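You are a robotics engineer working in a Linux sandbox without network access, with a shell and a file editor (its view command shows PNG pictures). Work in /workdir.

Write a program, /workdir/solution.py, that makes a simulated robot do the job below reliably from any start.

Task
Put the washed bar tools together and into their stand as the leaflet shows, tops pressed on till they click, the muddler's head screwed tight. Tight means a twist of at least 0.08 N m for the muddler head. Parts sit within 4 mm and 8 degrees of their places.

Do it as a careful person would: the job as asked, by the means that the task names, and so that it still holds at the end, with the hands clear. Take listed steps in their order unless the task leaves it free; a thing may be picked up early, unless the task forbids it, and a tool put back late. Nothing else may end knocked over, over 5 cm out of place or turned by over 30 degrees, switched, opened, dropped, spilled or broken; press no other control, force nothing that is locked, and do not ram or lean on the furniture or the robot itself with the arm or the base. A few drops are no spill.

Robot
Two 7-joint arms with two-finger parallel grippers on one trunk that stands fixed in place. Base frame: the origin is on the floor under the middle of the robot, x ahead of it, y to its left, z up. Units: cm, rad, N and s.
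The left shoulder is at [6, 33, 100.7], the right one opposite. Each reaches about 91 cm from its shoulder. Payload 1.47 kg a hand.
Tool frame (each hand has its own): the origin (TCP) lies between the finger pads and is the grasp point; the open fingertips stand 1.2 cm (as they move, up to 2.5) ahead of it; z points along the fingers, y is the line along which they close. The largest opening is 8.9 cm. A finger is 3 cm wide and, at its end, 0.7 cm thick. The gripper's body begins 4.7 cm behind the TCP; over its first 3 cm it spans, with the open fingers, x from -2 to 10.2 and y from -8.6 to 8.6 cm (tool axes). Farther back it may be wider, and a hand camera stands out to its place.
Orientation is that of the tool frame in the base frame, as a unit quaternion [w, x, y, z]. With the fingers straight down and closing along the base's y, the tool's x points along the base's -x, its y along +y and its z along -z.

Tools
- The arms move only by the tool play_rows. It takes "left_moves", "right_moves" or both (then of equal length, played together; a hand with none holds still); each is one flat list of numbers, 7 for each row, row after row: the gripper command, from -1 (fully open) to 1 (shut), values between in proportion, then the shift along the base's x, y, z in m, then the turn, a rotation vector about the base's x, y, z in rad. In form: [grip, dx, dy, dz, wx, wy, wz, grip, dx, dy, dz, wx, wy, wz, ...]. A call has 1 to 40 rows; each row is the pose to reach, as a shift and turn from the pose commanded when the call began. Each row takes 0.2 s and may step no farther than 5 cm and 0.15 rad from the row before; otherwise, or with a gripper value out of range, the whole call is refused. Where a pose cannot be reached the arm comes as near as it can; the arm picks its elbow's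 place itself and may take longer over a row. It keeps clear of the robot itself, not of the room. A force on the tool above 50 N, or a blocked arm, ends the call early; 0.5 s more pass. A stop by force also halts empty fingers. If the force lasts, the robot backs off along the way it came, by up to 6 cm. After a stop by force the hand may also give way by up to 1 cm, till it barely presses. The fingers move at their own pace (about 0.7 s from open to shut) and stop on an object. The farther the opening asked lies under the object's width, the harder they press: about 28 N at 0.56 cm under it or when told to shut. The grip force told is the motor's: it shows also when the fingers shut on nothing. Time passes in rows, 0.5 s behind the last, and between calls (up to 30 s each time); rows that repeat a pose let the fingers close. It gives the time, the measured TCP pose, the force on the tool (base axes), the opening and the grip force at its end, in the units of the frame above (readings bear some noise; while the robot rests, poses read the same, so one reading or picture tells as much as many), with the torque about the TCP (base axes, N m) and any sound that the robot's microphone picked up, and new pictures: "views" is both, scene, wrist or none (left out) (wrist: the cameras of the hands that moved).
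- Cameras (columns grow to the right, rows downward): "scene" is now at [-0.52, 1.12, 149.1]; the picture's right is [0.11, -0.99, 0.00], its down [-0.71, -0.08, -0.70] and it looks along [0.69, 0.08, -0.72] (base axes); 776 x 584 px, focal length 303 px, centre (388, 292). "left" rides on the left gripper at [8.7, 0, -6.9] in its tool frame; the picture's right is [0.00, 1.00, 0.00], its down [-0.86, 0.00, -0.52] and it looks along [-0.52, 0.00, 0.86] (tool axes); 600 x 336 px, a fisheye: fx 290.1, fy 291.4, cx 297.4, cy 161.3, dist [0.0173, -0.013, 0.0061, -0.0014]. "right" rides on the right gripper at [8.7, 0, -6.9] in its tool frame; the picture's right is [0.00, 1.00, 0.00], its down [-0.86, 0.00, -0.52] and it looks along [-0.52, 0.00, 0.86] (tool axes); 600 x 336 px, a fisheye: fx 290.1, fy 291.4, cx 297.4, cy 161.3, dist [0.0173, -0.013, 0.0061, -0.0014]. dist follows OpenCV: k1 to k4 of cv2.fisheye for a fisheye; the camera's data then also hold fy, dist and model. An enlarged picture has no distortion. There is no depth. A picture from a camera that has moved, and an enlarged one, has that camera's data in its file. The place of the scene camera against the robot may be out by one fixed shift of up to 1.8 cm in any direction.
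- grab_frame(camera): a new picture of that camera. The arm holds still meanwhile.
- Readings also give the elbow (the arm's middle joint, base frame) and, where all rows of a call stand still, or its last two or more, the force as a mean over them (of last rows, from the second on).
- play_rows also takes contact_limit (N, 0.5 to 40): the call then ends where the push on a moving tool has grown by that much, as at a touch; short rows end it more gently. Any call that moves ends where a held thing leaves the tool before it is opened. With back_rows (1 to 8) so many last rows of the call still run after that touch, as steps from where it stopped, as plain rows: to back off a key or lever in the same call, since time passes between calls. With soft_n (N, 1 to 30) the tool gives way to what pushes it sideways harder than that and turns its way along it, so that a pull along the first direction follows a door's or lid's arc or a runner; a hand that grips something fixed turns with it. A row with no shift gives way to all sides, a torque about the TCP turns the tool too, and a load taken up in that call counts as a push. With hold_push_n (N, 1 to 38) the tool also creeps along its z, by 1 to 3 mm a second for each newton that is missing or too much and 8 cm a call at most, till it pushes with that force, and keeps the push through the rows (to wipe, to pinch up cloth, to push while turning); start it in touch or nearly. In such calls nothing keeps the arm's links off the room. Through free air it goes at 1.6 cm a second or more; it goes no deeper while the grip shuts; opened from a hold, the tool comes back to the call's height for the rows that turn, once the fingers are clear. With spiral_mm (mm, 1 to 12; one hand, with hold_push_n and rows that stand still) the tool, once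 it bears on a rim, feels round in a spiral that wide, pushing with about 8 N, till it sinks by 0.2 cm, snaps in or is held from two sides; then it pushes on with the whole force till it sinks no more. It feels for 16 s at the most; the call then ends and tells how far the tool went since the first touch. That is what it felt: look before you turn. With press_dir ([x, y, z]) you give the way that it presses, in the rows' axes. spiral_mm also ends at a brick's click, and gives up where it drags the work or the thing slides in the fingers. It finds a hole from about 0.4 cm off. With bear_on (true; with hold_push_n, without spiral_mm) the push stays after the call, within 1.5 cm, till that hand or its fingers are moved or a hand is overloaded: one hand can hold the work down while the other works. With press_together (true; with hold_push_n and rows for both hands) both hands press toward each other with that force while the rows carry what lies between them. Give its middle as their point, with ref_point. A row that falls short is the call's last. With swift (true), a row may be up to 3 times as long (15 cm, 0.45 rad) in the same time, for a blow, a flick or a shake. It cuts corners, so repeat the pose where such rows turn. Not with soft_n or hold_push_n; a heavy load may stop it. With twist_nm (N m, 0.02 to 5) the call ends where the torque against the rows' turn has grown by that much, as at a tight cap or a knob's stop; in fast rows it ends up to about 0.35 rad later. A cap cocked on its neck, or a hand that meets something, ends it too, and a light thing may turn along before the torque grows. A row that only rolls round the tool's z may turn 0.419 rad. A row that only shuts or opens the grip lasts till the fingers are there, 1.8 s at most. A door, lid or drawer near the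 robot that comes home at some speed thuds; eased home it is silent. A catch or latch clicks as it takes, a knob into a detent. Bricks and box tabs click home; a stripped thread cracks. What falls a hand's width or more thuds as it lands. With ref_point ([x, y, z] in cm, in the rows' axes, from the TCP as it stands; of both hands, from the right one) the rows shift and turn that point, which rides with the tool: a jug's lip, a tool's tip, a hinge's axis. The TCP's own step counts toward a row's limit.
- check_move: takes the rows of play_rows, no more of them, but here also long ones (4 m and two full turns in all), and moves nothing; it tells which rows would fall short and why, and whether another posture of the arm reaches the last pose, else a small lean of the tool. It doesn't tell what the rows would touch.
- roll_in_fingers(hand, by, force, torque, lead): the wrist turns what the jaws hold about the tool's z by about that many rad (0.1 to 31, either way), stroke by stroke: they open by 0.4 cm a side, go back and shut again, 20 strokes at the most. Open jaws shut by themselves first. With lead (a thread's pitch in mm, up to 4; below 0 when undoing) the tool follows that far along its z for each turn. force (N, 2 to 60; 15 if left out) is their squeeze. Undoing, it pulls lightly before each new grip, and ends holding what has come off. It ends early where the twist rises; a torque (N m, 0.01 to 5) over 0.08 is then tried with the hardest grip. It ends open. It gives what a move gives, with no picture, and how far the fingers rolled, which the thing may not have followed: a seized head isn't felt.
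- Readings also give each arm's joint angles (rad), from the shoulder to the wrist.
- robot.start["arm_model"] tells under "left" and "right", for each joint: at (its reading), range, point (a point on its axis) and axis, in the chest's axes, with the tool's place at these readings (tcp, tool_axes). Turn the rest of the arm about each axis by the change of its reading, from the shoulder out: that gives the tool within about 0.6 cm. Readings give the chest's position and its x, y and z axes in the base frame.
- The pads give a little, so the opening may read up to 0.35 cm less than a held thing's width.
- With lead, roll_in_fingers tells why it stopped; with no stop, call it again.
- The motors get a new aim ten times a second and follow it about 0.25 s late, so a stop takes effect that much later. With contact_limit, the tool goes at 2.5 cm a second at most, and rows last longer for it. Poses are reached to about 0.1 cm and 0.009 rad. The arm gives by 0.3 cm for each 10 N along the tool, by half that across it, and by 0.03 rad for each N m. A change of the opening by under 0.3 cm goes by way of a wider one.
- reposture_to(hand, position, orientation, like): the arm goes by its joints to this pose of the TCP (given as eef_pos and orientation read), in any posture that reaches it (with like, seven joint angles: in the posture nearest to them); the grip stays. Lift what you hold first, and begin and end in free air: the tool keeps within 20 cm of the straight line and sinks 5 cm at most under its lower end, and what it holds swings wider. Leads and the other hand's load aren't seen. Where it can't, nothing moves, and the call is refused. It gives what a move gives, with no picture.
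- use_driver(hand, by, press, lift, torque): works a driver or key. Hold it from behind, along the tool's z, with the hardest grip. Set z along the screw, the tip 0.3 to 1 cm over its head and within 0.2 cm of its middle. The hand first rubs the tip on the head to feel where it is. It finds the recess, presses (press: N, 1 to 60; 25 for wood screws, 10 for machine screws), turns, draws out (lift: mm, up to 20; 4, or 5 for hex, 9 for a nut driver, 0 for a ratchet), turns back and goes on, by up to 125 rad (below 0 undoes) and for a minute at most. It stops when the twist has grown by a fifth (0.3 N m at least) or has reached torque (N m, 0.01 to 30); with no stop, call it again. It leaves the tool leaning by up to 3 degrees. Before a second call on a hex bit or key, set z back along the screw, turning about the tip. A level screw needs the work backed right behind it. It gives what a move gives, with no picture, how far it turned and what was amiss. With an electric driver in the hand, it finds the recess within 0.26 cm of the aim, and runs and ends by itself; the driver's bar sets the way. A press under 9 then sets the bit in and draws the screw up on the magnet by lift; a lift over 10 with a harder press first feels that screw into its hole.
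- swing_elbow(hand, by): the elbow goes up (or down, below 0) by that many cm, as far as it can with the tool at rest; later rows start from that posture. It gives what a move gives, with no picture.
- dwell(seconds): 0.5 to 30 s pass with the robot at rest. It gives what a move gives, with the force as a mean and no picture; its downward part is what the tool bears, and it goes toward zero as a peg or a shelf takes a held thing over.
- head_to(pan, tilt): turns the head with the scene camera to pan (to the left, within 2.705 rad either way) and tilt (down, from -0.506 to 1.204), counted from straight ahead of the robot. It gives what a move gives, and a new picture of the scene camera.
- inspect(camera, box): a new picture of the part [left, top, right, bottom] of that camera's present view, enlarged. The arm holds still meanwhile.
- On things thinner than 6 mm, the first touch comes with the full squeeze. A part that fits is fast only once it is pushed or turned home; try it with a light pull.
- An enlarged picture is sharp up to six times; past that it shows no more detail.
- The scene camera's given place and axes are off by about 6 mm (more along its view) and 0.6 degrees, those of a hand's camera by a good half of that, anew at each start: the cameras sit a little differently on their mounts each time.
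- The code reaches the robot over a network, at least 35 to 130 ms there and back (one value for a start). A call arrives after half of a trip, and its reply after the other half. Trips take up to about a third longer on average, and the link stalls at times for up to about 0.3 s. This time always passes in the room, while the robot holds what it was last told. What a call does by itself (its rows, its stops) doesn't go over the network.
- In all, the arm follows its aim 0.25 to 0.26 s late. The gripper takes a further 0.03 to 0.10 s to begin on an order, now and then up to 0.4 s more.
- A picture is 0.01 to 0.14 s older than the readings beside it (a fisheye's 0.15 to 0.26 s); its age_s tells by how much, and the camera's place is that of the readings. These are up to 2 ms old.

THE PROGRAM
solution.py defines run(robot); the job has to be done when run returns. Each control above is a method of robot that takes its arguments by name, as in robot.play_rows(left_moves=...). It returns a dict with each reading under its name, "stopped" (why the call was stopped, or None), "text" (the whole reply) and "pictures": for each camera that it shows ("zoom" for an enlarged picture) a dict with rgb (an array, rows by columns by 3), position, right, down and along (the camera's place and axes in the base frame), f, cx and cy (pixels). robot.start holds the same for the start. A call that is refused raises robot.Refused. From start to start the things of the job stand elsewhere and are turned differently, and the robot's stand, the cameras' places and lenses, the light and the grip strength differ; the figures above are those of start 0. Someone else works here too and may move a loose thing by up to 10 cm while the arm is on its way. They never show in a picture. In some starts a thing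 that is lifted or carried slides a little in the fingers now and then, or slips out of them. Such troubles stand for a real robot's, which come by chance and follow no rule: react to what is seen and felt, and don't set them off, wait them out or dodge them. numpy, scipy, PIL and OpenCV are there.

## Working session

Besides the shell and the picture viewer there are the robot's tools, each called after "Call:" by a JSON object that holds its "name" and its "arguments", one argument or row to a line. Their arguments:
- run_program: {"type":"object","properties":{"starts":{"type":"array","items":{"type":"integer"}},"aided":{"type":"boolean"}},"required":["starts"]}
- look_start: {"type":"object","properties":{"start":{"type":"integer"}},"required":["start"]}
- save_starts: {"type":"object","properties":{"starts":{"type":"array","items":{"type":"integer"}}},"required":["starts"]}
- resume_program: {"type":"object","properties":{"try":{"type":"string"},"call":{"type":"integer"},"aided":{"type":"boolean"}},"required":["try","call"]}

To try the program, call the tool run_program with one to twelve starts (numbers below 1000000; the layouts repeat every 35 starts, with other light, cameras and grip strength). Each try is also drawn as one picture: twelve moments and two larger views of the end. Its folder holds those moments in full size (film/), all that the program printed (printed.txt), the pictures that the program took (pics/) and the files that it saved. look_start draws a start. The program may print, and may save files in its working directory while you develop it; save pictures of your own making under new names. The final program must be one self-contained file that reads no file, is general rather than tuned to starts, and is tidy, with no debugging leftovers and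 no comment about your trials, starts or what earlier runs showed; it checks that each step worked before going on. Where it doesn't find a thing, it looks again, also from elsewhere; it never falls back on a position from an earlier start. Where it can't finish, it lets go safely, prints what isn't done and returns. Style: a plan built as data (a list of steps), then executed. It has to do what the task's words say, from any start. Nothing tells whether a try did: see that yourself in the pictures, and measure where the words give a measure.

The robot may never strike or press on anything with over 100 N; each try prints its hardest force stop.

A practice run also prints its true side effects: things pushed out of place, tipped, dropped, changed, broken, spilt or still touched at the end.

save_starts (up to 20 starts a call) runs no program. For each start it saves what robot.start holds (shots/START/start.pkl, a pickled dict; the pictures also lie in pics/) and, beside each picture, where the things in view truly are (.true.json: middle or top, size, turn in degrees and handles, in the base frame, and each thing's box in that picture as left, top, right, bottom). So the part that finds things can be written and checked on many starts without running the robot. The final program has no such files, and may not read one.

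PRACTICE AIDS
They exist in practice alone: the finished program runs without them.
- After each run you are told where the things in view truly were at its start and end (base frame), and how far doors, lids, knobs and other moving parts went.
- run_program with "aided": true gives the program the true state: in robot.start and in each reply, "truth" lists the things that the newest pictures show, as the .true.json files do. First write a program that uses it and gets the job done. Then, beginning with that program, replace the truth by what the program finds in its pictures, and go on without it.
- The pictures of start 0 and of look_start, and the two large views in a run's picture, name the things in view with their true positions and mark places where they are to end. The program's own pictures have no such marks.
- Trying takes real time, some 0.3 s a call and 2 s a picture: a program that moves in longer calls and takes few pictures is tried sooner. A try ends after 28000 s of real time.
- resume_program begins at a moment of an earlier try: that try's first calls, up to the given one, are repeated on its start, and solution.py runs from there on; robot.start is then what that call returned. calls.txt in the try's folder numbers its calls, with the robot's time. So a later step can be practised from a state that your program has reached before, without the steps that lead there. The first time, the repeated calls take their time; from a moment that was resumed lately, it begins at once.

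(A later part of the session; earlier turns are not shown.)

Call:
{"name": "run_program", "arguments": {
  "starts": [0,2,3,4,5,6,7,8],
  "aided": true
}}

```text
start 0: the program ran to its end; ended at 645 s after 288 calls; force stops 0; side effects: none; picture: runs/016_start0/film.png
truly, at the start (base frame, cm): brass shaker body middle [74.8, 28.6, 84.9], turned -86.0 degrees; bitters bottle middle [57.2, 33.4, 84.8], turned -75.0 degrees; wooden muddler handle middle [54.1, 17.4, 86.9], turned -72.0 degrees; large thimble measure middle [55.3, 1.9, 83.3], turned 49.0 degrees; small thimble measure middle [57.1, 9.2, 82.7], turned 44.0 degrees; brass stirrer middle [70.5, -18.2, 89.9], turned -98.0 degrees; brass stirrer middle [69.6, -25.2, 89.9], turned -98.0 degrees; cocktail pick middle [65.1, -17.6, 85.1], turned -98.0 degrees; cocktail pick middle [59.7, -16.8, 85.1], turned -98.0 degrees; cocktail pick middle [64.1, -24.5, 85.1], turned -98.0 degrees; cocktail pick middle [58.8, -23.8, 85.1], turned -98.0 degrees; julep strainer middle [76.0, -22.5, 87.6], turned -98.0 degrees; lemon reamer middle [53.3, -5.9, 86.3], turned -1.0 degrees; brass strainer top middle [66.2, 27.8, 82.5], turned 175.0 degrees; brass shaker cap middle [55.3, 22.9, 81.0], turned 91.0 degrees; muddler head middle [58.6, -8.3, 81.3], turned 62.0 degrees
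truly, at the end (base frame, cm): brass shaker body middle [74.6, 14.1, 85.7], turned -92.0 degrees; bitters bottle middle [57.0, 33.5, 84.8], turned -76.0 degrees; wooden muddler handle middle [54.1, 17.4, 86.9], turned -72.0 degrees; large thimble measure middle [55.3, 1.9, 83.3], turned 49.0 degrees; small thimble measure middle [56.5, 9.1, 82.7], turned 53.0 degrees; brass stirrer middle [70.5, -18.2, 89.9], turned -98.0 degrees; brass stirrer middle [69.6, -25.2, 89.9], turned -98.0 degrees; cocktail pick middle [65.1, -17.6, 85.1], turned -98.0 degrees; cocktail pick middle [59.7, -16.8, 85.1], turned -98.0 degrees; cocktail pick middle [64.1, -24.5, 85.1], turned -98.0 degrees; cocktail pick middle [58.8, -23.8, 85.1], turned -98.0 degrees; julep strainer middle [76.0, -22.5, 87.6], turned -98.0 degrees; lemon reamer middle [53.3, -5.9, 86.3], turned -1.0 degrees; brass strainer top middle [74.6, 14.1, 92.3], turned 150.0 degrees; brass shaker cap middle [74.7, 14.0, 95.9], turned -69.0 degrees; muddler head middle [58.6, -8.3, 81.3], turned 62.0 degrees
#66 the body left the fingers
#97 the top left the fingers
#162 the cap left the fingers
#181 no longer in place: small thimble
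#223 there is no clear way on with the cap
#223 there is no clear way on with the cap
#252 no grip on the cap keeps clear of the other things
#264 no grip on the cap keeps clear of the other things
#276 no grip on the cap keeps clear of the other things
#288 not done: press_on cap

start 2: the program ran to its end; ended at 149 s after 82 calls; force stops 0; side effects: none; picture: runs/016_start2/film.png
truly, at the start (base frame, cm): brass shaker body middle [73.4, 35.6, 84.9], turned -123.0 degrees; bitters bottle middle [82.1, 39.9, 84.8], turned 151.0 degrees; wooden muddler handle middle [59.8, 23.3, 86.9], turned -79.0 degrees; large thimble measure middle [66.3, 26.2, 83.3], turned -35.0 degrees; small thimble measure middle [60.6, 29.3, 82.7], turned 26.0 degrees; brass stirrer middle [66.6, -15.1, 89.9], turned -93.0 degrees; brass stirrer middle [66.2, -22.1, 89.9], turned -93.0 degrees; cocktail pick middle [61.1, -14.9, 85.1], turned -93.0 degrees; cocktail pick middle [55.7, -14.6, 85.1], turned -93.0 degrees; cocktail pick middle [60.8, -21.9, 85.1], turned -93.0 degrees; cocktail pick middle [55.4, -21.6, 85.1], turned -93.0 degrees; julep strainer middle [72.4, -18.9, 87.6], turned -93.0 degrees; lemon reamer middle [61.2, -30.2, 86.3], turned -103.0 degrees; brass strainer top middle [50.3, 39.2, 82.5], turned -56.0 degrees; brass shaker cap middle [50.8, 16.9, 81.0], turned -110.0 degrees; muddler head middle [50.9, 10.3, 81.3], turned -42.0 degrees
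truly, at the end (base frame, cm): brass shaker body middle [75.7, 21.3, 82.6], turned -34.0 degrees; bitters bottle middle [82.1, 39.9, 84.8], turned 151.0 degrees; wooden muddler handle middle [59.8, 23.3, 86.9], turned -79.0 degrees; large thimble measure middle [66.3, 26.3, 83.3], turned -34.0 degrees; small thimble measure middle [60.6, 29.3, 82.7], turned 26.0 degrees; brass stirrer middle [66.6, -15.1, 89.9], turned -93.0 degrees; brass stirrer middle [66.2, -22.1, 89.9], turned -93.0 degrees; cocktail pick middle [61.1, -14.9, 85.1], turned -93.0 degrees; cocktail pick middle [55.7, -14.6, 85.1], turned -93.0 degrees; cocktail pick middle [60.8, -21.9, 85.1], turned -93.0 degrees; cocktail pick middle [55.4, -21.6, 85.1], turned -93.0 degrees; julep strainer middle [72.4, -18.9, 87.6], turned -93.0 degrees; lemon reamer middle [61.2, -30.2, 86.3], turned -103.0 degrees; brass strainer top middle [50.3, 39.2, 82.5], turned -56.0 degrees; brass shaker cap middle [50.8, 16.9, 81.0], turned -110.0 degrees; muddler head middle [50.9, 10.3, 81.3], turned -42.0 degrees
#67 the body left the fingers
topovers(thing)) if picks else ():
               ^^^^^^^^^^^^^^^^^^^^^^^^^^^^^^^^^^^^^^^^^^^^^^^^^^^^^^^^^^^^^^^
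  File "solution.py", line 1673, in stopovers
    tilts = [0] * (thing.name in LOOSE) + [22] * (shape.length < 2.3 * shape.r[1]) + [90]
                                          ~~~~~^~~~~~~~~~~~~~~~~~~~~~~~~~~~~~~~~~~
TypeError: can't multiply sequence by non-int of type 'numpy.bool'

start 3: the program ran to its end; ended at 664 s after 312 calls; force stops 0; side effects: bt strainer on the floor; picture: runs/016_start3/film.png
truly, at the start (base frame, cm): brass shaker body middle [61.2, 23.9, 84.9], turned 145.0 degrees; bitters bottle middle [65.2, 13.3, 84.8], turned -75.0 degrees; wooden muddler handle middle [54.8, 13.0, 86.9], turned -105.0 degrees; large thimble measure middle [44.9, 11.8, 83.3], turned 70.0 degrees; small thimble measure middle [49.8, -5.0, 82.7], turned 102.0 degrees; brass stirrer middle [62.2, -24.0, 89.9], turned -90.0 degrees; brass stirrer middle [62.2, -31.0, 89.9], turned -90.0 degrees; cocktail pick middle [56.7, -24.1, 85.1], turned -90.0 degrees; cocktail pick middle [51.3, -24.1, 85.1], turned -90.0 degrees; cocktail pick middle [56.7, -31.1, 85.1], turned -90.0 degrees; cocktail pick middle [51.3, -31.1, 85.1], turned -90.0 degrees; julep strainer middle [68.2, -27.5, 87.6], turned -90.0 degrees; lemon reamer middle [62.8, -40.2, 86.3], turned -178.0 degrees; brass strainer top middle [49.7, 25.2, 82.5], turned 167.0 degrees; brass shaker cap middle [49.4, -16.6, 81.0], turned 82.0 degrees; muddler head middle [47.9, 0.8, 81.3], turned -107.0 degrees
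truly, at the end (base frame, cm): brass shaker body middle [64.7, 4.1, 85.7], turned 44.0 degrees; bitters bottle middle [65.2, 13.3, 84.8], turned -75.0 degrees; wooden muddler handle middle [45.9, 14.1, 81.1], turned 73.0 degrees; large thimble measure middle [44.8, 11.5, 83.3], turned 70.0 degrees; small thimble measure middle [49.8, -5.0, 82.7], turned 102.0 degrees; brass stirrer middle [62.2, -24.0, 89.9], turned -90.0 degrees; brass stirrer middle [62.2, -31.0, 89.9], turned -90.0 degrees; cocktail pick middle [56.7, -24.1, 85.1], turned -90.0 degrees; cocktail pick middle [51.3, -24.1, 85.1], turned -90.0 degrees; cocktail pick middle [56.7, -31.1, 85.1], turned -90.0 degrees; cocktail pick middle [51.3, -31.1, 85.1], turned -90.0 degrees; julep strainer middle [68.2, -27.5, 87.6], turned -90.0 degrees; lemon reamer middle [62.8, -40.2, 86.3], turned -178.0 degrees; brass strainer top middle [47.4, -9.5, 2.3], turned -37.0 degrees; brass shaker cap middle [49.4, -16.6, 81.0], turned 82.0 degrees; muddler head middle [47.9, 0.8, 81.3], turned -107.0 degrees
#67 the body left the fingers
#106 no grip on the body: the fingers met something on their way to it
#173 the top left the fingers
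#197 the left hand stopped: it fell short
#231 the left hand stopped: it fell short
#265 the left hand stopped: it fell short
#310 the left hand stopped: it fell short
#312 not done: press_on top, press_on cap

start 4: the program ran to its end; ended at 192 s after 104 calls; force stops 0; side effects: none; picture: runs/016_start4/film.png
truly, at the start (base frame, cm): brass shaker body middle [74.5, 14.0, 84.9], turned -12.0 degrees; bitters bottle middle [90.0, 25.0, 84.8], turned -139.0 degrees; wooden muddler handle middle [58.9, 11.2, 86.9], turned -94.0 degrees; large thimble measure middle [58.3, -7.9, 83.3], turned -138.0 degrees; small thimble measure middle [66.0, 26.9, 82.7], turned -75.0 degrees; brass stirrer middle [69.9, -26.4, 89.9], turned -91.0 degrees; brass stirrer middle [69.8, -33.4, 89.9], turned -91.0 degrees; cocktail pick middle [64.4, -26.4, 85.1], turned -91.0 degrees; cocktail pick middle [59.0, -26.3, 85.1], turned -91.0 degrees; cocktail pick middle [64.3, -33.4, 85.1], turned -91.0 degrees; cocktail pick middle [58.9, -33.3, 85.1], turned -91.0 degrees; julep strainer middle [75.8, -30.0, 87.6], turned -91.0 degrees; lemon reamer middle [66.6, -40.7, 86.3], turned 100.0 degrees; brass strainer top middle [60.4, 18.7, 82.5], turned -60.0 degrees; brass shaker cap middle [56.7, 6.4, 81.0], turned 94.0 degrees; muddler head middle [55.0, 29.3, 81.3], turned 160.0 degrees
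truly, at the end (base frame, cm): brass shaker body middle [68.6, 22.0, 82.6], turned 21.0 degrees; bitters bottle middle [90.0, 25.0, 84.8], turned -139.0 degrees; wooden muddler handle middle [58.9, 11.2, 86.9], turned -94.0 degrees; large thimble measure middle [58.3, -7.9, 83.3], turned -138.0 degrees; small thimble measure middle [55.4, 24.4, 81.3], turned -147.0 degrees; brass stirrer middle [69.9, -26.4, 89.9], turned -91.0 degrees; brass stirrer middle [69.8, -33.4, 89.9], turned -91.0 degrees; cocktail pick middle [64.4, -26.4, 85.1], turned -91.0 degrees; cocktail pick middle [59.0, -26.3, 85.1], turned -91.0 degrees; cocktail pick middle [64.3, -33.4, 85.1], turned -91.0 degrees; cocktail pick middle [58.9, -33.3, 85.1], turned -91.0 degrees; julep strainer middle [75.8, -30.0, 87.6], turned -91.0 degrees; lemon reamer middle [66.6, -40.7, 86.3], turned 100.0 degrees; brass strainer top middle [60.2, 18.7, 82.5], turned -59.0 degrees; brass shaker cap middle [56.7, 6.4, 81.0], turned 94.0 degrees; muddler head middle [55.0, 29.3, 81.3], turned 160.0 degrees
#59 the body is not where it was
#78 the body left the fingers
topovers(thing)) if picks else ():
               ^^^^^^^^^^^^^^^^^^^^^^^^^^^^^^^^^^^^^^^^^^^^^^^^^^^^^^^^^^^^^^^
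  File "solution.py", line 1673, in stopovers
    tilts = [0] * (thing.name in LOOSE) + [22] * (shape.length < 2.3 * shape.r[1]) + [90]
                                          ~~~~~^~~~~~~~~~~~~~~~~~~~~~~~~~~~~~~~~~~
TypeError: can't multiply sequence by non-int of type 'numpy.bool'

start 5: the program ran to its end; ended at 495 s after 228 calls; force stops 0; side effects: none; picture: runs/016_start5/film.png
truly, at the start (base frame, cm): brass shaker body middle [74.2, 25.9, 84.9], turned -58.0 degrees; bitters bottle middle [55.0, 17.2, 84.8], turned 73.0 degrees; wooden muddler handle middle [56.3, 23.3, 86.9], turned -110.0 degrees; large thimble measure middle [54.4, 1.2, 83.3], turned 88.0 degrees; small thimble measure middle [55.4, -8.3, 82.7], turned 10.0 degrees; brass stirrer middle [72.2, -14.0, 89.9], turned -90.0 degrees; brass stirrer middle [72.2, -21.0, 89.9], turned -90.0 degrees; cocktail pick middle [66.7, -14.1, 85.1], turned -90.0 degrees; cocktail pick middle [61.3, -14.1, 85.1], turned -90.0 degrees; cocktail pick middle [66.7, -21.1, 85.1], turned -90.0 degrees; cocktail pick middle [61.3, -21.1, 85.1], turned -90.0 degrees; julep strainer middle [78.2, -17.5, 87.6], turned -90.0 degrees; lemon reamer middle [55.9, -29.2, 86.3], turned -28.0 degrees; brass strainer top middle [59.8, 33.7, 82.5], turned -106.0 degrees; brass shaker cap middle [85.4, 43.2, 81.0], turned 102.0 degrees; muddler head middle [56.2, 7.8, 81.3], turned 135.0 degrees
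truly, at the end (base frame, cm): brass shaker body middle [74.8, 14.0, 85.7], turned -65.0 degrees; bitters bottle middle [55.0, 17.2, 84.8], turned 73.0 degrees; wooden muddler handle middle [56.3, 23.3, 86.9], turned -110.0 degrees; large thimble measure middle [54.4, 1.2, 83.3], turned 88.0 degrees; small thimble measure middle [55.4, -8.3, 82.7], turned 10.0 degrees; brass stirrer middle [72.2, -14.0, 89.9], turned -90.0 degrees; brass stirrer middle [72.2, -21.0, 89.9], turned -90.0 degrees; cocktail pick middle [66.7, -14.1, 85.1], turned -90.0 degrees; cocktail pick middle [61.3, -14.1, 85.1], turned -90.0 degrees; cocktail pick middle [66.7, -21.1, 85.1], turned -90.0 degrees; cocktail pick middle [61.3, -21.1, 85.1], turned -90.0 degrees; julep strainer middle [78.2, -17.5, 87.6], turned -90.0 degrees; lemon reamer middle [55.9, -29.2, 86.3], turned -28.0 degrees; brass strainer top middle [74.8, 14.0, 92.3], turned 36.0 degrees; brass shaker cap middle [90.5, 47.7, 81.0], turned -128.0 degrees; muddler head middle [56.2, 7.8, 81.3], turned 135.0 degrees
#103 the top left the fingers
#126 the top is not where it was
#177 the cap left the fingers
#192 no grip on the cap keeps clear of the other things
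#204 no grip on the cap keeps clear of the other things
#216 no grip on the cap keeps clear of the other things
#228 not done: press_on cap

start 6: the program ran to its end; ended at 497 s after 251 calls; force stops 0; side effects: none; picture: runs/016_start6/film.png
truly, at the start (base frame, cm): brass shaker body middle [80.0, 31.2, 84.9], turned -29.0 degrees; bitters bottle middle [60.7, 32.2, 84.8], turned -27.0 degrees; wooden muddler handle middle [49.7, 12.7, 86.9], turned -115.0 degrees; large thimble measure middle [54.9, 2.7, 83.3], turned -179.0 degrees; small thimble measure middle [57.3, -33.7, 82.7], turned 96.0 degrees; brass stirrer middle [64.7, -19.1, 89.9], turned -88.0 degrees; brass stirrer middle [65.0, -26.1, 89.9], turned -88.0 degrees; cocktail pick middle [59.3, -19.3, 85.1], turned -88.0 degrees; cocktail pick middle [53.9, -19.5, 85.1], turned -88.0 degrees; cocktail pick middle [59.5, -26.3, 85.1], turned -88.0 degrees; cocktail pick middle [54.1, -26.5, 85.1], turned -88.0 degrees; julep strainer middle [70.8, -22.4, 87.6], turned -88.0 degrees; lemon reamer middle [49.4, -7.7, 86.3], turned -170.0 degrees; brass strainer top middle [52.1, 33.0, 82.5], turned -121.0 degrees; brass shaker cap middle [49.1, 7.1, 81.0], turned -88.0 degrees; muddler head middle [47.9, -0.6, 81.3], turned -122.0 degrees
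truly, at the end (base frame, cm): brass shaker body middle [69.6, 9.0, 85.7], turned -24.0 degrees; bitters bottle middle [60.7, 32.2, 84.8], turned -27.0 degrees; wooden muddler handle middle [49.7, 12.7, 86.9], turned -115.0 degrees; large thimble measure middle [54.9, 2.7, 83.3], turned -179.0 degrees; small thimble measure middle [57.3, -33.7, 82.7], turned 96.0 degrees; brass stirrer middle [64.7, -19.1, 89.9], turned -88.0 degrees; brass stirrer middle [65.0, -26.1, 89.9], turned -88.0 degrees; cocktail pick middle [59.3, -19.3, 85.1], turned -88.0 degrees; cocktail pick middle [53.9, -19.5, 85.1], turned -88.0 degrees; cocktail pick middle [59.5, -26.3, 85.1], turned -88.0 degrees; cocktail pick middle [54.1, -26.5, 85.1], turned -88.0 degrees; julep strainer middle [70.8, -22.4, 87.6], turned -88.0 degrees; lemon reamer middle [49.4, -7.7, 86.3], turned -170.0 degrees; brass strainer top middle [69.6, 9.0, 92.3], turned -98.0 degrees; brass shaker cap middle [69.6, 9.0, 94.5], turned 176.0 degrees; muddler head middle [47.9, -0.6, 81.3], turned -122.0 degrees
#67 the body left the fingers
#127 the top left the fingers
#191 the cap left the fingers
#251 all done

start 7: the program ran to its end; ended at 499 s after 205 calls; force stops 0; side effects: bt strainer on the floor; picture: runs/016_start7/film.png
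truly, at the start (base frame, cm): brass shaker body middle [74.2, 26.6, 84.9], turned 96.0 degrees; bitters bottle middle [76.0, 7.6, 84.8], turned -66.0 degrees; wooden muddler handle middle [59.8, 10.7, 86.9], turned -92.0 degrees; large thimble measure middle [65.1, 15.2, 83.3], turned 168.0 degrees; small thimble measure middle [55.5, -10.9, 82.7], turned 57.0 degrees; brass stirrer middle [69.9, -30.5, 89.9], turned -91.0 degrees; brass stirrer middle [69.8, -37.5, 89.9], turned -91.0 degrees; cocktail pick middle [64.4, -30.5, 85.1], turned -91.0 degrees; cocktail pick middle [59.0, -30.4, 85.1], turned -91.0 degrees; cocktail pick middle [64.4, -37.5, 85.1], turned -91.0 degrees; cocktail pick middle [59.0, -37.4, 85.1], turned -91.0 degrees; julep strainer middle [75.9, -34.0, 87.6], turned -91.0 degrees; lemon reamer middle [56.2, -46.0, 86.3], turned -93.0 degrees; brass strainer top middle [52.5, 20.8, 82.5], turned 8.0 degrees; brass shaker cap middle [55.1, 4.5, 81.0], turned -66.0 degrees; muddler head middle [54.5, -24.8, 81.3], turned 20.0 degrees
truly, at the end (base frame, cm): brass shaker body middle [74.7, -1.1, 85.7], turned 65.0 degrees; bitters bottle middle [76.0, 7.6, 84.8], turned -66.0 degrees; wooden muddler handle middle [59.8, 10.7, 86.9], turned -92.0 degrees; large thimble measure middle [65.1, 15.2, 83.3], turned 168.0 degrees; small thimble measure middle [55.5, -10.9, 82.7], turned 57.0 degrees; brass stirrer middle [69.9, -30.5, 89.9], turned -91.0 degrees; brass stirrer middle [69.8, -37.5, 89.9], turned -91.0 degrees; cocktail pick middle [64.4, -30.5, 85.1], turned -91.0 degrees; cocktail pick middle [59.0, -30.4, 85.1], turned -91.0 degrees; cocktail pick middle [64.4, -37.5, 85.1], turned -91.0 degrees; cocktail pick middle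 [59.0, -37.4, 85.1], turned -91.0 degrees; julep strainer middle [75.9, -34.0, 87.6], turned -91.0 degrees; lemon reamer middle [56.2, -46.0, 86.3], turned -93.0 degrees; brass strainer top middle [47.9, -151.0, 2.5], turned 66.0 degrees; brass shaker cap middle [55.1, 4.5, 81.0], turned -66.0 degrees; muddler head middle [54.5, -24.8, 81.3], turned 20.0 degrees
#66 the body left the fingers
#85 no longer in place: kettle
#98 no longer in place: cup 2
#106 no longer in place: kettle
#166 the top left the fingers
topovers(thing)) if picks else ():
               ^^^^^^^^^^^^^^^^^^^^^^^^^^^^^^^^^^^^^^^^^^^^^^^^^^^^^^^^^^^^^^^
  File "solution.py", line 1673, in stopovers
    tilts = [0] * (thing.name in LOOSE) + [22] * (shape.length < 2.3 * shape.r[1]) + [90]
                                          ~~~~~^~~~~~~~~~~~~~~~~~~~~~~~~~~~~~~~~~~
TypeError: can't multiply sequence by non-int of type 'numpy.bool'

start 8: the program ran to its end; ended at 254 s after 142 calls; force stops 0; side effects: none; picture: runs/016_start8/film.png
truly, at the start (base frame, cm): brass shaker body middle [65.1, 25.1, 84.9], turned 87.0 degrees; bitters bottle middle [63.3, 17.2, 84.8], turned -158.0 degrees; wooden muddler handle middle [46.4, 7.4, 86.9], turned -125.0 degrees; large thimble measure middle [53.3, 21.2, 83.3], turned -135.0 degrees; small thimble measure middle [53.9, -35.4, 82.7], turned -137.0 degrees; brass stirrer middle [60.6, -21.0, 89.9], turned -95.0 degrees; brass stirrer middle [60.1, -27.9, 89.9], turned -95.0 degrees; cocktail pick middle [55.2, -20.6, 85.1], turned -95.0 degrees; cocktail pick middle [49.8, -20.2, 85.1], turned -95.0 degrees; cocktail pick middle [54.6, -27.6, 85.1], turned -95.0 degrees; cocktail pick middle [49.2, -27.1, 85.1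], turned -95.0 degrees; julep strainer middle [66.3, -24.9, 87.6], turned -95.0 degrees; lemon reamer middle [44.9, -11.4, 86.3], turned -26.0 degrees; brass strainer top middle [54.1, 30.4, 82.5], turned -106.0 degrees; brass shaker cap middle [45.7, 30.9, 81.0], turned -48.0 degrees; muddler head middle [62.5, 35.5, 81.3], turned -67.0 degrees
truly, at the end (base frame, cm): brass shaker body middle [64.6, 9.0, 85.7], turned 155.0 degrees; bitters bottle middle [63.3, 17.2, 84.8], turned -158.0 degrees; wooden muddler handle middle [46.4, 7.4, 86.9], turned -125.0 degrees; large thimble measure middle [53.3, 21.2, 83.3], turned -135.0 degrees; small thimble measure middle [53.9, -35.4, 82.7], turned -137.0 degrees; brass stirrer middle [60.6, -21.0, 89.9], turned -95.0 degrees; brass stirrer middle [60.1, -27.9, 89.9], turned -95.0 degrees; cocktail pick middle [55.2, -20.6, 85.1], turned -95.0 degrees; cocktail pick middle [49.8, -20.2, 85.1], turned -95.0 degrees; cocktail pick middle [54.6, -27.6, 85.1], turned -95.0 degrees; cocktail pick middle [49.2, -27.1, 85.1], turned -95.0 degrees; julep strainer middle [66.3, -24.9, 87.6], turned -95.0 degrees; lemon reamer middle [44.9, -11.4, 86.3], turned -26.0 degrees; brass strainer top middle [59.2, 35.1, 82.3], turned 1.0 degrees; brass shaker cap middle [45.7, 30.9, 81.0], turned -48.0 degrees; muddler head middle [63.2, 35.9, 81.3], turned -61.0 degrees
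#68 the body left the fingers
#127 the top left the fingers
topovers(thing)) if picks else ():
               ^^^^^^^^^^^^^^^^^^^^^^^^^^^^^^^^^^^^^^^^^^^^^^^^^^^^^^^^^^^^^^^
  File "solution.py", line 1673, in stopovers
    tilts = [0] * (thing.name in LOOSE) + [22] * (shape.length < 2.3 * shape.r[1]) + [90]
                                          ~~~~~^~~~~~~~~~~~~~~~~~~~~~~~~~~~~~~~~~~
TypeError: can't multiply sequence by non-int of type 'numpy.bool'
```

```bash
cd /workdir/runs; for s in 0 6; do echo "--- $s"; grep -v '^      ' 016_start$s/trace.txt | cut -c1-230; done
```

```text
--- 0
#0 t0 CASE 5 ('body', 'top', 'cap') {'body': 1, 'top': 1, 'cap': 1}
#51 t64 identify [] (164s)
#51 t64 survey 
#51 t64 ===== put body
#51 t64 transfer body left p30 h-4 r1.6 o7.5 -> left p30 h-15 r1.6 o7.5 (2s)
#58 t105 confirm body [74.84 28.71 80.00] tilt 0.0 yaw 0 score 0.88 TRUE d[0.04 0.11 0.  ] yaw 4.0 {'tilt': 0} stand [71.23  6.85] (3s)
#63 t113 close_on body gap 5.61 of 5.66 F[-1.  -0.2 -0.8] (3s)
#65 t120 DROP body 19 tip 0 [74.62 14.04 87.01] tilt 0.1 yaw -12
#66 t122 PRINT the body left the fingers
#81 t151 fit_fallen body at [79.1 15.1 82.5] views 3: [74.60 14.17 80.80] tilt 0.5 yaw -15 score 0.93 (14s)
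#81 t151 hunt body [74.60 14.17 80.80] tilt 0.5 yaw -15 TRUE d[ 0.    0.03 -0.  ] yaw -4.0 {'tilt': 0} (64s)
#81 t151 ===== press_on top
#81 t151 transfer top left p25 h-5 r1.6 o4.3 -> left p25 h-15 r1.6 o4.3 (1s)
#88 t174 confirm top [66.27 27.90 80.00] tilt 0.0 yaw 0 score 0.75 TRUE d[0.07 0.1  0.05] yaw 265.0 {'tilt': 0} stand [71.23  6.85] (5s)
#94 t180 close_on top gap 2.55 of 2.54 F[-0.1 -0.3  0.5] (3s)
#96 t189 DROP top 23 tip 0 [73.10 16.53 93.38] tilt 0.2 yaw -8
#97 t192 PRINT the top left the fingers
#112 t220 fit_fallen top at [61.5 31.6 82.5] views 3: [61.47 31.59 80.00] tilt 0.0 yaw 0 score 0.87 (18s)
#112 t220 hunt top [61.47 31.59 80.00] tilt 0.0 yaw 0 TRUE d[0.07 0.09 0.05] yaw 237.0 {'tilt': 0} (64s)
#112 t220 ===== press_on top
#112 t220 transfer top left p15 h-16 r1.2 o4.3 -> left p15 h-15 r1.6 o4.3 (4s)
#119 t242 confirm top [61.47 31.61 80.00] tilt 0.0 yaw 0 score 0.79 TRUE d[0.07 0.11 0.05] yaw 237.0 {'tilt': 0} stand [71.23  6.85] (3s)
#125 t248 close_on top gap 2.51 of 2.54 F[0.1 0.3 1.2] (2s)
#131 t267 in hand top [74.77 14.13 92.97] tilt 1.0 yaw 1 moved [0.08 0.05 0.  ] score 0.72 n20 TRUE d[0.02 0.04 0.02] yaw 239.0 {'tilt': 0}
#138 t278    play_rows left {'contact_limit': 3} ['heard: snap'] stopped in row 11 (left hand): the force on the tool changed by as much as was asked; the  [75.15, 14.0, 96.49] F [-0.4, -0.5, -0.9] T [-0.03, -0.04, 0.02] g 2.51
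#138 t278 lower top True short 0.03 off [0.05 0.03] (6s)
#143 t284 confirm top [74.52 14.18 89.70] tilt 1.6 yaw 1 score 0.85 TRUE d[-0.01  0.05 -0.05] yaw 240.0 {'tilt': 0} stand [71.25  6.85] (3s)
#147 t289 ===== press_on cap
#147 t289 transfer cap left p25 h-57 r0.8 o4.3 -> left p25 h-15 r1.6 o4.9 (2s)
#154 t305 confirm cap [55.34 22.89 80.00] tilt 0.0 yaw 0 score 0.84 TRUE d[ 0.04 -0.01  0.05] yaw 181.0 {'tilt': 0} stand [71.23  6.85] (3s)
#159 t311 close_on cap gap 3.20 of 3.14 F[0.6 0.1 0. ] (2s)
#161 t320 DROP cap 33 tip 0 [72.79 14.58 97.58] tilt 0.3 yaw 39
#162 t323 PRINT the cap left the fingers
#177 t352 fit_fallen cap at [60.4 12.7 82.5] views 3: [62.10 12.92 81.31] tilt 57.0 yaw 7 score 0.70 (8s)
#177 t352 hunt cap [62.10 12.92 81.31] tilt 57.0 yaw 7 TRUE d[-0.08  0.13 -0.02] yaw 206.0 {'tilt': 120} (51s)
#177 t352 ===== press_on cap
#177 t352 transfer cap NONE (0s)
#177 t352 transfer cap NONE (0s)
#177 t352 rescue cap [62.10 12.92 81.31] tilt 57.0 yaw 7 left p8 h-174 r1.0 o4.9 -> left p65 h-15 r1.6 o4.9 m1.4 w3.14 top (8s)
#181 t377 PRINT no longer in place: small thimble
#185 t386 identify [('small thimble', '[56.71 9.14 80.00] tilt 0.0 yaw 0', np.True_)] (2s)
#185 t386 ===== press_on cap
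#185 t386 transfer cap NONE (0s)
#185 t386 transfer cap NONE (0s)
#185 t386 rescue cap [62.10 12.92 81.31] tilt 57.0 yaw 7 left p8 h-174 r1.1 o4.9 -> left p65 h-15 r1.6 o4.9 m1.4 w3.14 top (11s)
#193 t415 confirm cap [62.05 12.81 81.31] tilt 57.0 yaw 6 score 0.27 TRUE d[-0.13  0.04 -0.02] yaw 206.0 {'tilt': 120} stand [71.21  6.83] (6s)
#199 t422 close_on cap gap 3.21 of 3.14 F[0.7 0.9 0.3] (2s)
#205 t440 in hand cap [74.53 14.28 97.46] tilt 4.3 yaw -194 moved [-0.08  0.13  0.11] score 0.70 n20 TRUE d[0.01 0.07 0.21] yaw 19.0 {'tilt': 177}
#210 t445 in hand cap [74.67 14.13 97.34] tilt 0.4 yaw -194 moved [-0.03 -0.03  0.  ] score 0.71 n20 TRUE d[-0.03  0.03  0.19] yaw 19.0 {'tilt': 179}
#217 t452    play_rows left {'contact_limit': 3} [] stopped in row 4 (left hand): the force on the tool changed by as much as was asked; the c [73.16, 14.41, 97.22] F [0.0, -0.4, 1.4] T [0.0, 0.01, -0.03] g 3.21
#217 t452 lower cap False short 1.45 off [ 0.01 -0.04] (3s)
#222 t457 in hand cap [74.48 14.21 97.07] tilt 4.6 yaw -195 moved [-0.14  0.01 -0.16] score 0.73 n20 TRUE d[-0.03  0.11 -0.08] yaw 19.0 {'tilt': 179}
#223 t459 PRINT there is no clear way on with the cap
#223 t459 PRINT there is no clear way on with the cap
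#224 t466    play_rows left {'contact_limit': 2} [] stopped in row 10 (left hand): the force on the tool changed by as much as was asked; the  [73.02, 14.33, 97.21] F [-0.9, -0.2, -0.2] T [0.02, 0.0, -0.01] g 3.21
#241 t497 fit_fallen cap at [51.5  9.  82.5] views 3: [49.86 5.27 81.94] tilt 82.5 yaw -180 score 0.30 (7s)
#252 t522 fit_fallen cap at [74.5 14.  82.5] views 3: [66.18 14.90 82.23] tilt 0.1 yaw -0 score 0.53 (7s)
#252 t522 hunt cap [66.18 14.90 82.23] tilt 0.1 yaw -0 TRUE d[ -8.52   0.9  -12.62] yaw 21.0 {'tilt': 180} (87s)
#252 t522 ===== press_on cap
#252 t522 transfer cap NONE (1s)
#252 t522 transfer cap NONE (1s)
#252 t522 rescue cap [66.18 14.90 82.23] tilt 0.1 yaw -0 NONE (12s)
#252 t522 rescue cap [66.18 14.90 82.23] tilt 0.1 yaw -0 NONE (9s)
#252 t522 PRINT no grip on the cap keeps clear of the other things
#264 t567 last_look missing [] (27s)
#264 t567 ===== press_on cap
#264 t567 transfer cap NONE (1s)
#264 t567 transfer cap NONE (1s)
#264 t567 rescue cap [66.18 14.90 82.23] tilt 0.1 yaw -0 NONE (12s)
#264 t567 rescue cap [66.18 14.90 82.23] tilt 0.1 yaw -0 NONE (10s)
#264 t567 PRINT no grip on the cap keeps clear of the other things
#276 t605 last_look missing [] (26s)
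#276 t605 ===== press_on cap
#276 t605 transfer cap NONE (1s)
#276 t605 transfer cap NONE (1s)
#276 t605 rescue cap [66.18 14.90 82.23] tilt 0.1 yaw -0 NONE (13s)
#276 t605 rescue cap [66.18 14.90 82.23] tilt 0.1 yaw -0 NONE (10s)
#276 t605 PRINT no grip on the cap keeps clear of the other things
#288 t645 last_look missing [] (27s)
#288 t645 PRINT not done: press_on cap
#288 t645 real time 1517 s cpu 259 s mem 346 MB
--- 6
#0 t0 CASE 2 ('body', 'top', 'cap') {'body': 1, 'top': 1, 'cap': 1}
#51 t64 identify [] (174s)
#51 t64 survey 
#51 t64 ===== put body
#51 t64 transfer body left p30 h-1 r1.6 o7.5 -> left p30 h-21 r1.6 o7.5 (2s)
#58 t105 confirm body [80.00 31.21 80.00] tilt 0.0 yaw 0 score 0.95 TRUE d[-0.    0.01  0.  ] yaw 61.0 {'tilt': 0} stand [66.22  1.75] (4s)
#63 t112 close_on body gap 5.54 of 5.66 F[ 0.5  0.2 -0.5] (3s)
#65 t121 DROP body 27 tip 0 [70.06 9.96 87.11] tilt 0.1 yaw -18
#67 t125    play_rows left {'contact_limit': 4} [] stopped in row 2 (left hand): the held thing left the tool; the commanded pose is now the  [70.36, 11.45, 94.87] F [0.9, 0.1, 1.1] T [-0.03, 0.04, -0.02] g 0.0
#67 t125 PRINT the body left the fingers
#82 t152 fit_fallen body at [74.8 10.7 82.5] views 3: [68.47 7.73 84.13] tilt 59.6 yaw -135 score 0.88 (16s)
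#82 t152 hunt body [68.47 7.73 84.13] tilt 59.6 yaw -135 TRUE d[ 0.01 -0.04  0.01] yaw 37.0 {'tilt': 59} (63s)
#82 t152 ===== put body
#82 t152 transfer body NONE (0s)
#82 t152 transfer body NONE (0s)
#82 t152 rescue body [68.47 7.73 84.13] tilt 59.6 yaw -135 left p32 h-22 r1.6 o7.5 -> left p75 h54 r1.6 o7.5 m1.3 w5.65 stand (23s)
#89 t191 confirm body [68.49 7.71 84.13] tilt 59.6 yaw -134 score 0.83 TRUE d[ 0.01 -0.03  0.01] yaw 37.0 {'tilt': 59} stand [66.18  1.79] (4s)
#94 t201 close_on body gap 5.55 of 5.65 F[-1.5  0.2  0.3] (3s)
#100 t214 in hand body [69.63 8.78 86.49] tilt 1.3 yaw -97 moved [-0.01 -0.18  0.  ] score 0.74 n2 TRUE d[-0.1  -0.02 -0.01] yaw 67.0 {'tilt': 1}
#104 t223    play_rows left {'contact_limit': 3} [] stopped in row 26 (left hand): the force on the tool changed by as much as was asked; the  [69.09, 8.33, 89.5] F [0.0, 0.2, -0.3] T [0.01, -0.02, 0.02] g 5.55
#104 t223 lower body True short 0.02 off [-0.    0.13] (12s)
#108 t226 confirm body [69.63 9.04 80.80] tilt 0.2 yaw -97 score 0.89 TRUE d[ 0.02 -0.06 -0.  ] yaw 67.0 {'tilt': 0} stand [66.17  1.73] (4s)
#112 t233 ===== press_on top
#112 t233 transfer top left p25 h15 r1.6 o4.3 -> left p25 h-21 r1.6 o4.3 (2s)
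#119 t247 confirm top [52.15 32.93 80.00] tilt 0.0 yaw 0 score 0.76 TRUE d[ 0.05 -0.07  0.05] yaw -31.0 {'tilt': 0} stand [66.22  1.75] (5s)
#124 t252 close_on top gap 2.54 of 2.54 F[0.7 0.4 0.4] (2s)
#126 t257 DROP top 5 tip 0 [51.95 33.02 88.98] tilt 0.1 yaw -0
#127 t260 PRINT the top left the fingers
#144 t289 fit_fallen top at [47.9 26.2 82.5] views 3: [47.77 26.04 80.00] tilt 0.0 yaw 0 score 0.93 (10s)
#144 t289 hunt top [47.77 26.04 80.00] tilt 0.0 yaw 0 TRUE d[ 0.07 -0.06  0.05] yaw 4.0 {'tilt': 0} (62s)
#144 t289 ===== press_on top
#144 t289 transfer top left p25 h-9 r1.6 o4.3 -> left p25 h-21 r1.6 o4.3 (1s)
#151 t311 confirm top [47.77 26.03 80.00] tilt 0.0 yaw 0 score 0.79 TRUE d[ 0.07 -0.07  0.05] yaw 4.0 {'tilt': 0} stand [66.22  1.75] (3s)
#157 t318 close_on top gap 2.55 of 2.54 F[ 0.2  0.2 -1. ] (2s)
#163 t338 in hand top [69.76 9.07 93.18] tilt 1.0 yaw -11 moved [ 0.06 -0.04  0.16] score 0.74 n20 TRUE d[ 0.02 -0.04  0.13] yaw -7.0 {'tilt': 0}
#167 t346    play_rows left {'contact_limit': 3} ['heard: snap'] stopped in row 9 (left hand): the force on the tool changed by as much as was asked; the c [69.6, 9.12, 96.58] F [-0.3, 0.9, -1.1] T [0.08, -0.08, 0.06] g 2.55
#167 t346 lower top True short 0.18 off [0.04 0.01] (5s)
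#172 t350 confirm top [69.50 9.02 89.70] tilt 1.4 yaw -11 score 0.70 TRUE d[-0.04  0.04 -0.05] yaw -8.0 {'tilt': 0} stand [66.21  1.77] (4s)
#176 t355 ===== press_on cap
#176 t355 transfer cap left p35 h44 r1.2 o4.9 -> left p35 h-21 r1.6 o4.9 (1s)
#183 t371 confirm cap [49.10 7.11 80.00] tilt 0.0 yaw 0 score 0.92 TRUE d[0.   0.01 0.05] yaw 2.0 {'tilt': 0} stand [66.22  1.75] (3s)
#188 t376 close_on cap gap 3.19 of 3.14 F[ 0.8 -0.3 -0.1] (3s)
#190 t384 DROP cap 23 tip 0 [59.03 8.49 96.94] tilt 0.1 yaw -45
#191 t386    play_rows left {} ['heard: thud']  [58.44, 8.51, 100.26] F [-0.2, -0.2, 0.6] T [0.0, -0.04, 0.03] g 0.0
#191 t386 PRINT the cap left the fingers
#206 t414 fit_fallen cap at [61.4  8.9 82.5] views 3: [59.02 8.51 84.00] tilt 0.3 yaw -0 score 0.88 (8s)
#206 t414 hunt cap [59.02 8.51 84.00] tilt 0.3 yaw -0 TRUE d[0.02 0.01 0.05] yaw -37.0 {'tilt': 0} (48s)
#206 t414 ===== press_on cap
#206 t414 transfer cap left p25 h36 r1.6 o4.3 -> left p25 h-21 r1.6 o4.9 (0s)
#213 t435 confirm cap [59.04 8.51 84.00] tilt 0.3 yaw -0 score 0.71 TRUE d[0.04 0.01 0.05] yaw -37.0 {'tilt': 0} stand [66.2   1.75] (3s)
#218 t440 close_on cap gap 3.17 of 3.14 F[0.2 0.7 0.3] (2s)
#224 t460 in hand cap [69.69 9.01 97.33] tilt 0.5 yaw -56 moved [ 0.01 -0.04  0.04] score 0.78 n20 TRUE d[ 0.09 -0.1   0.08] yaw 266.0 {'tilt': 0}
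#231 t470    play_rows left {'contact_limit': 3} [] stopped in row 13 (left hand): the force on the tool changed by as much as was asked; the  [69.47, 9.01, 96.96] F [0.1, 0.2, 0.1] T [0.03, 0.03, 0.02] g 3.17
#231 t470 lower cap True short 0.23 off [-0.02 -0.09] (10s)
#232 t472    play_rows left {'hold_push_n': 14} ['heard: snap']  [69.62, 8.98, 96.84] F [-2.4, 0.7, 13.7] T [0.06, 0.07, 0.01] g 3.17
#237 t476 confirm cap [69.61 8.97 93.40] tilt 0.3 yaw -56 score 0.79 TRUE d[ 0.02 -0.03 -0.05] yaw 266.0 {'tilt': 0} stand [66.2   1.75] (4s)
#251 t497 last_look missing [] (31s)
#251 t497 PRINT all done
#251 t497 real time 1254 s cpu 157 s mem 353 MB
```

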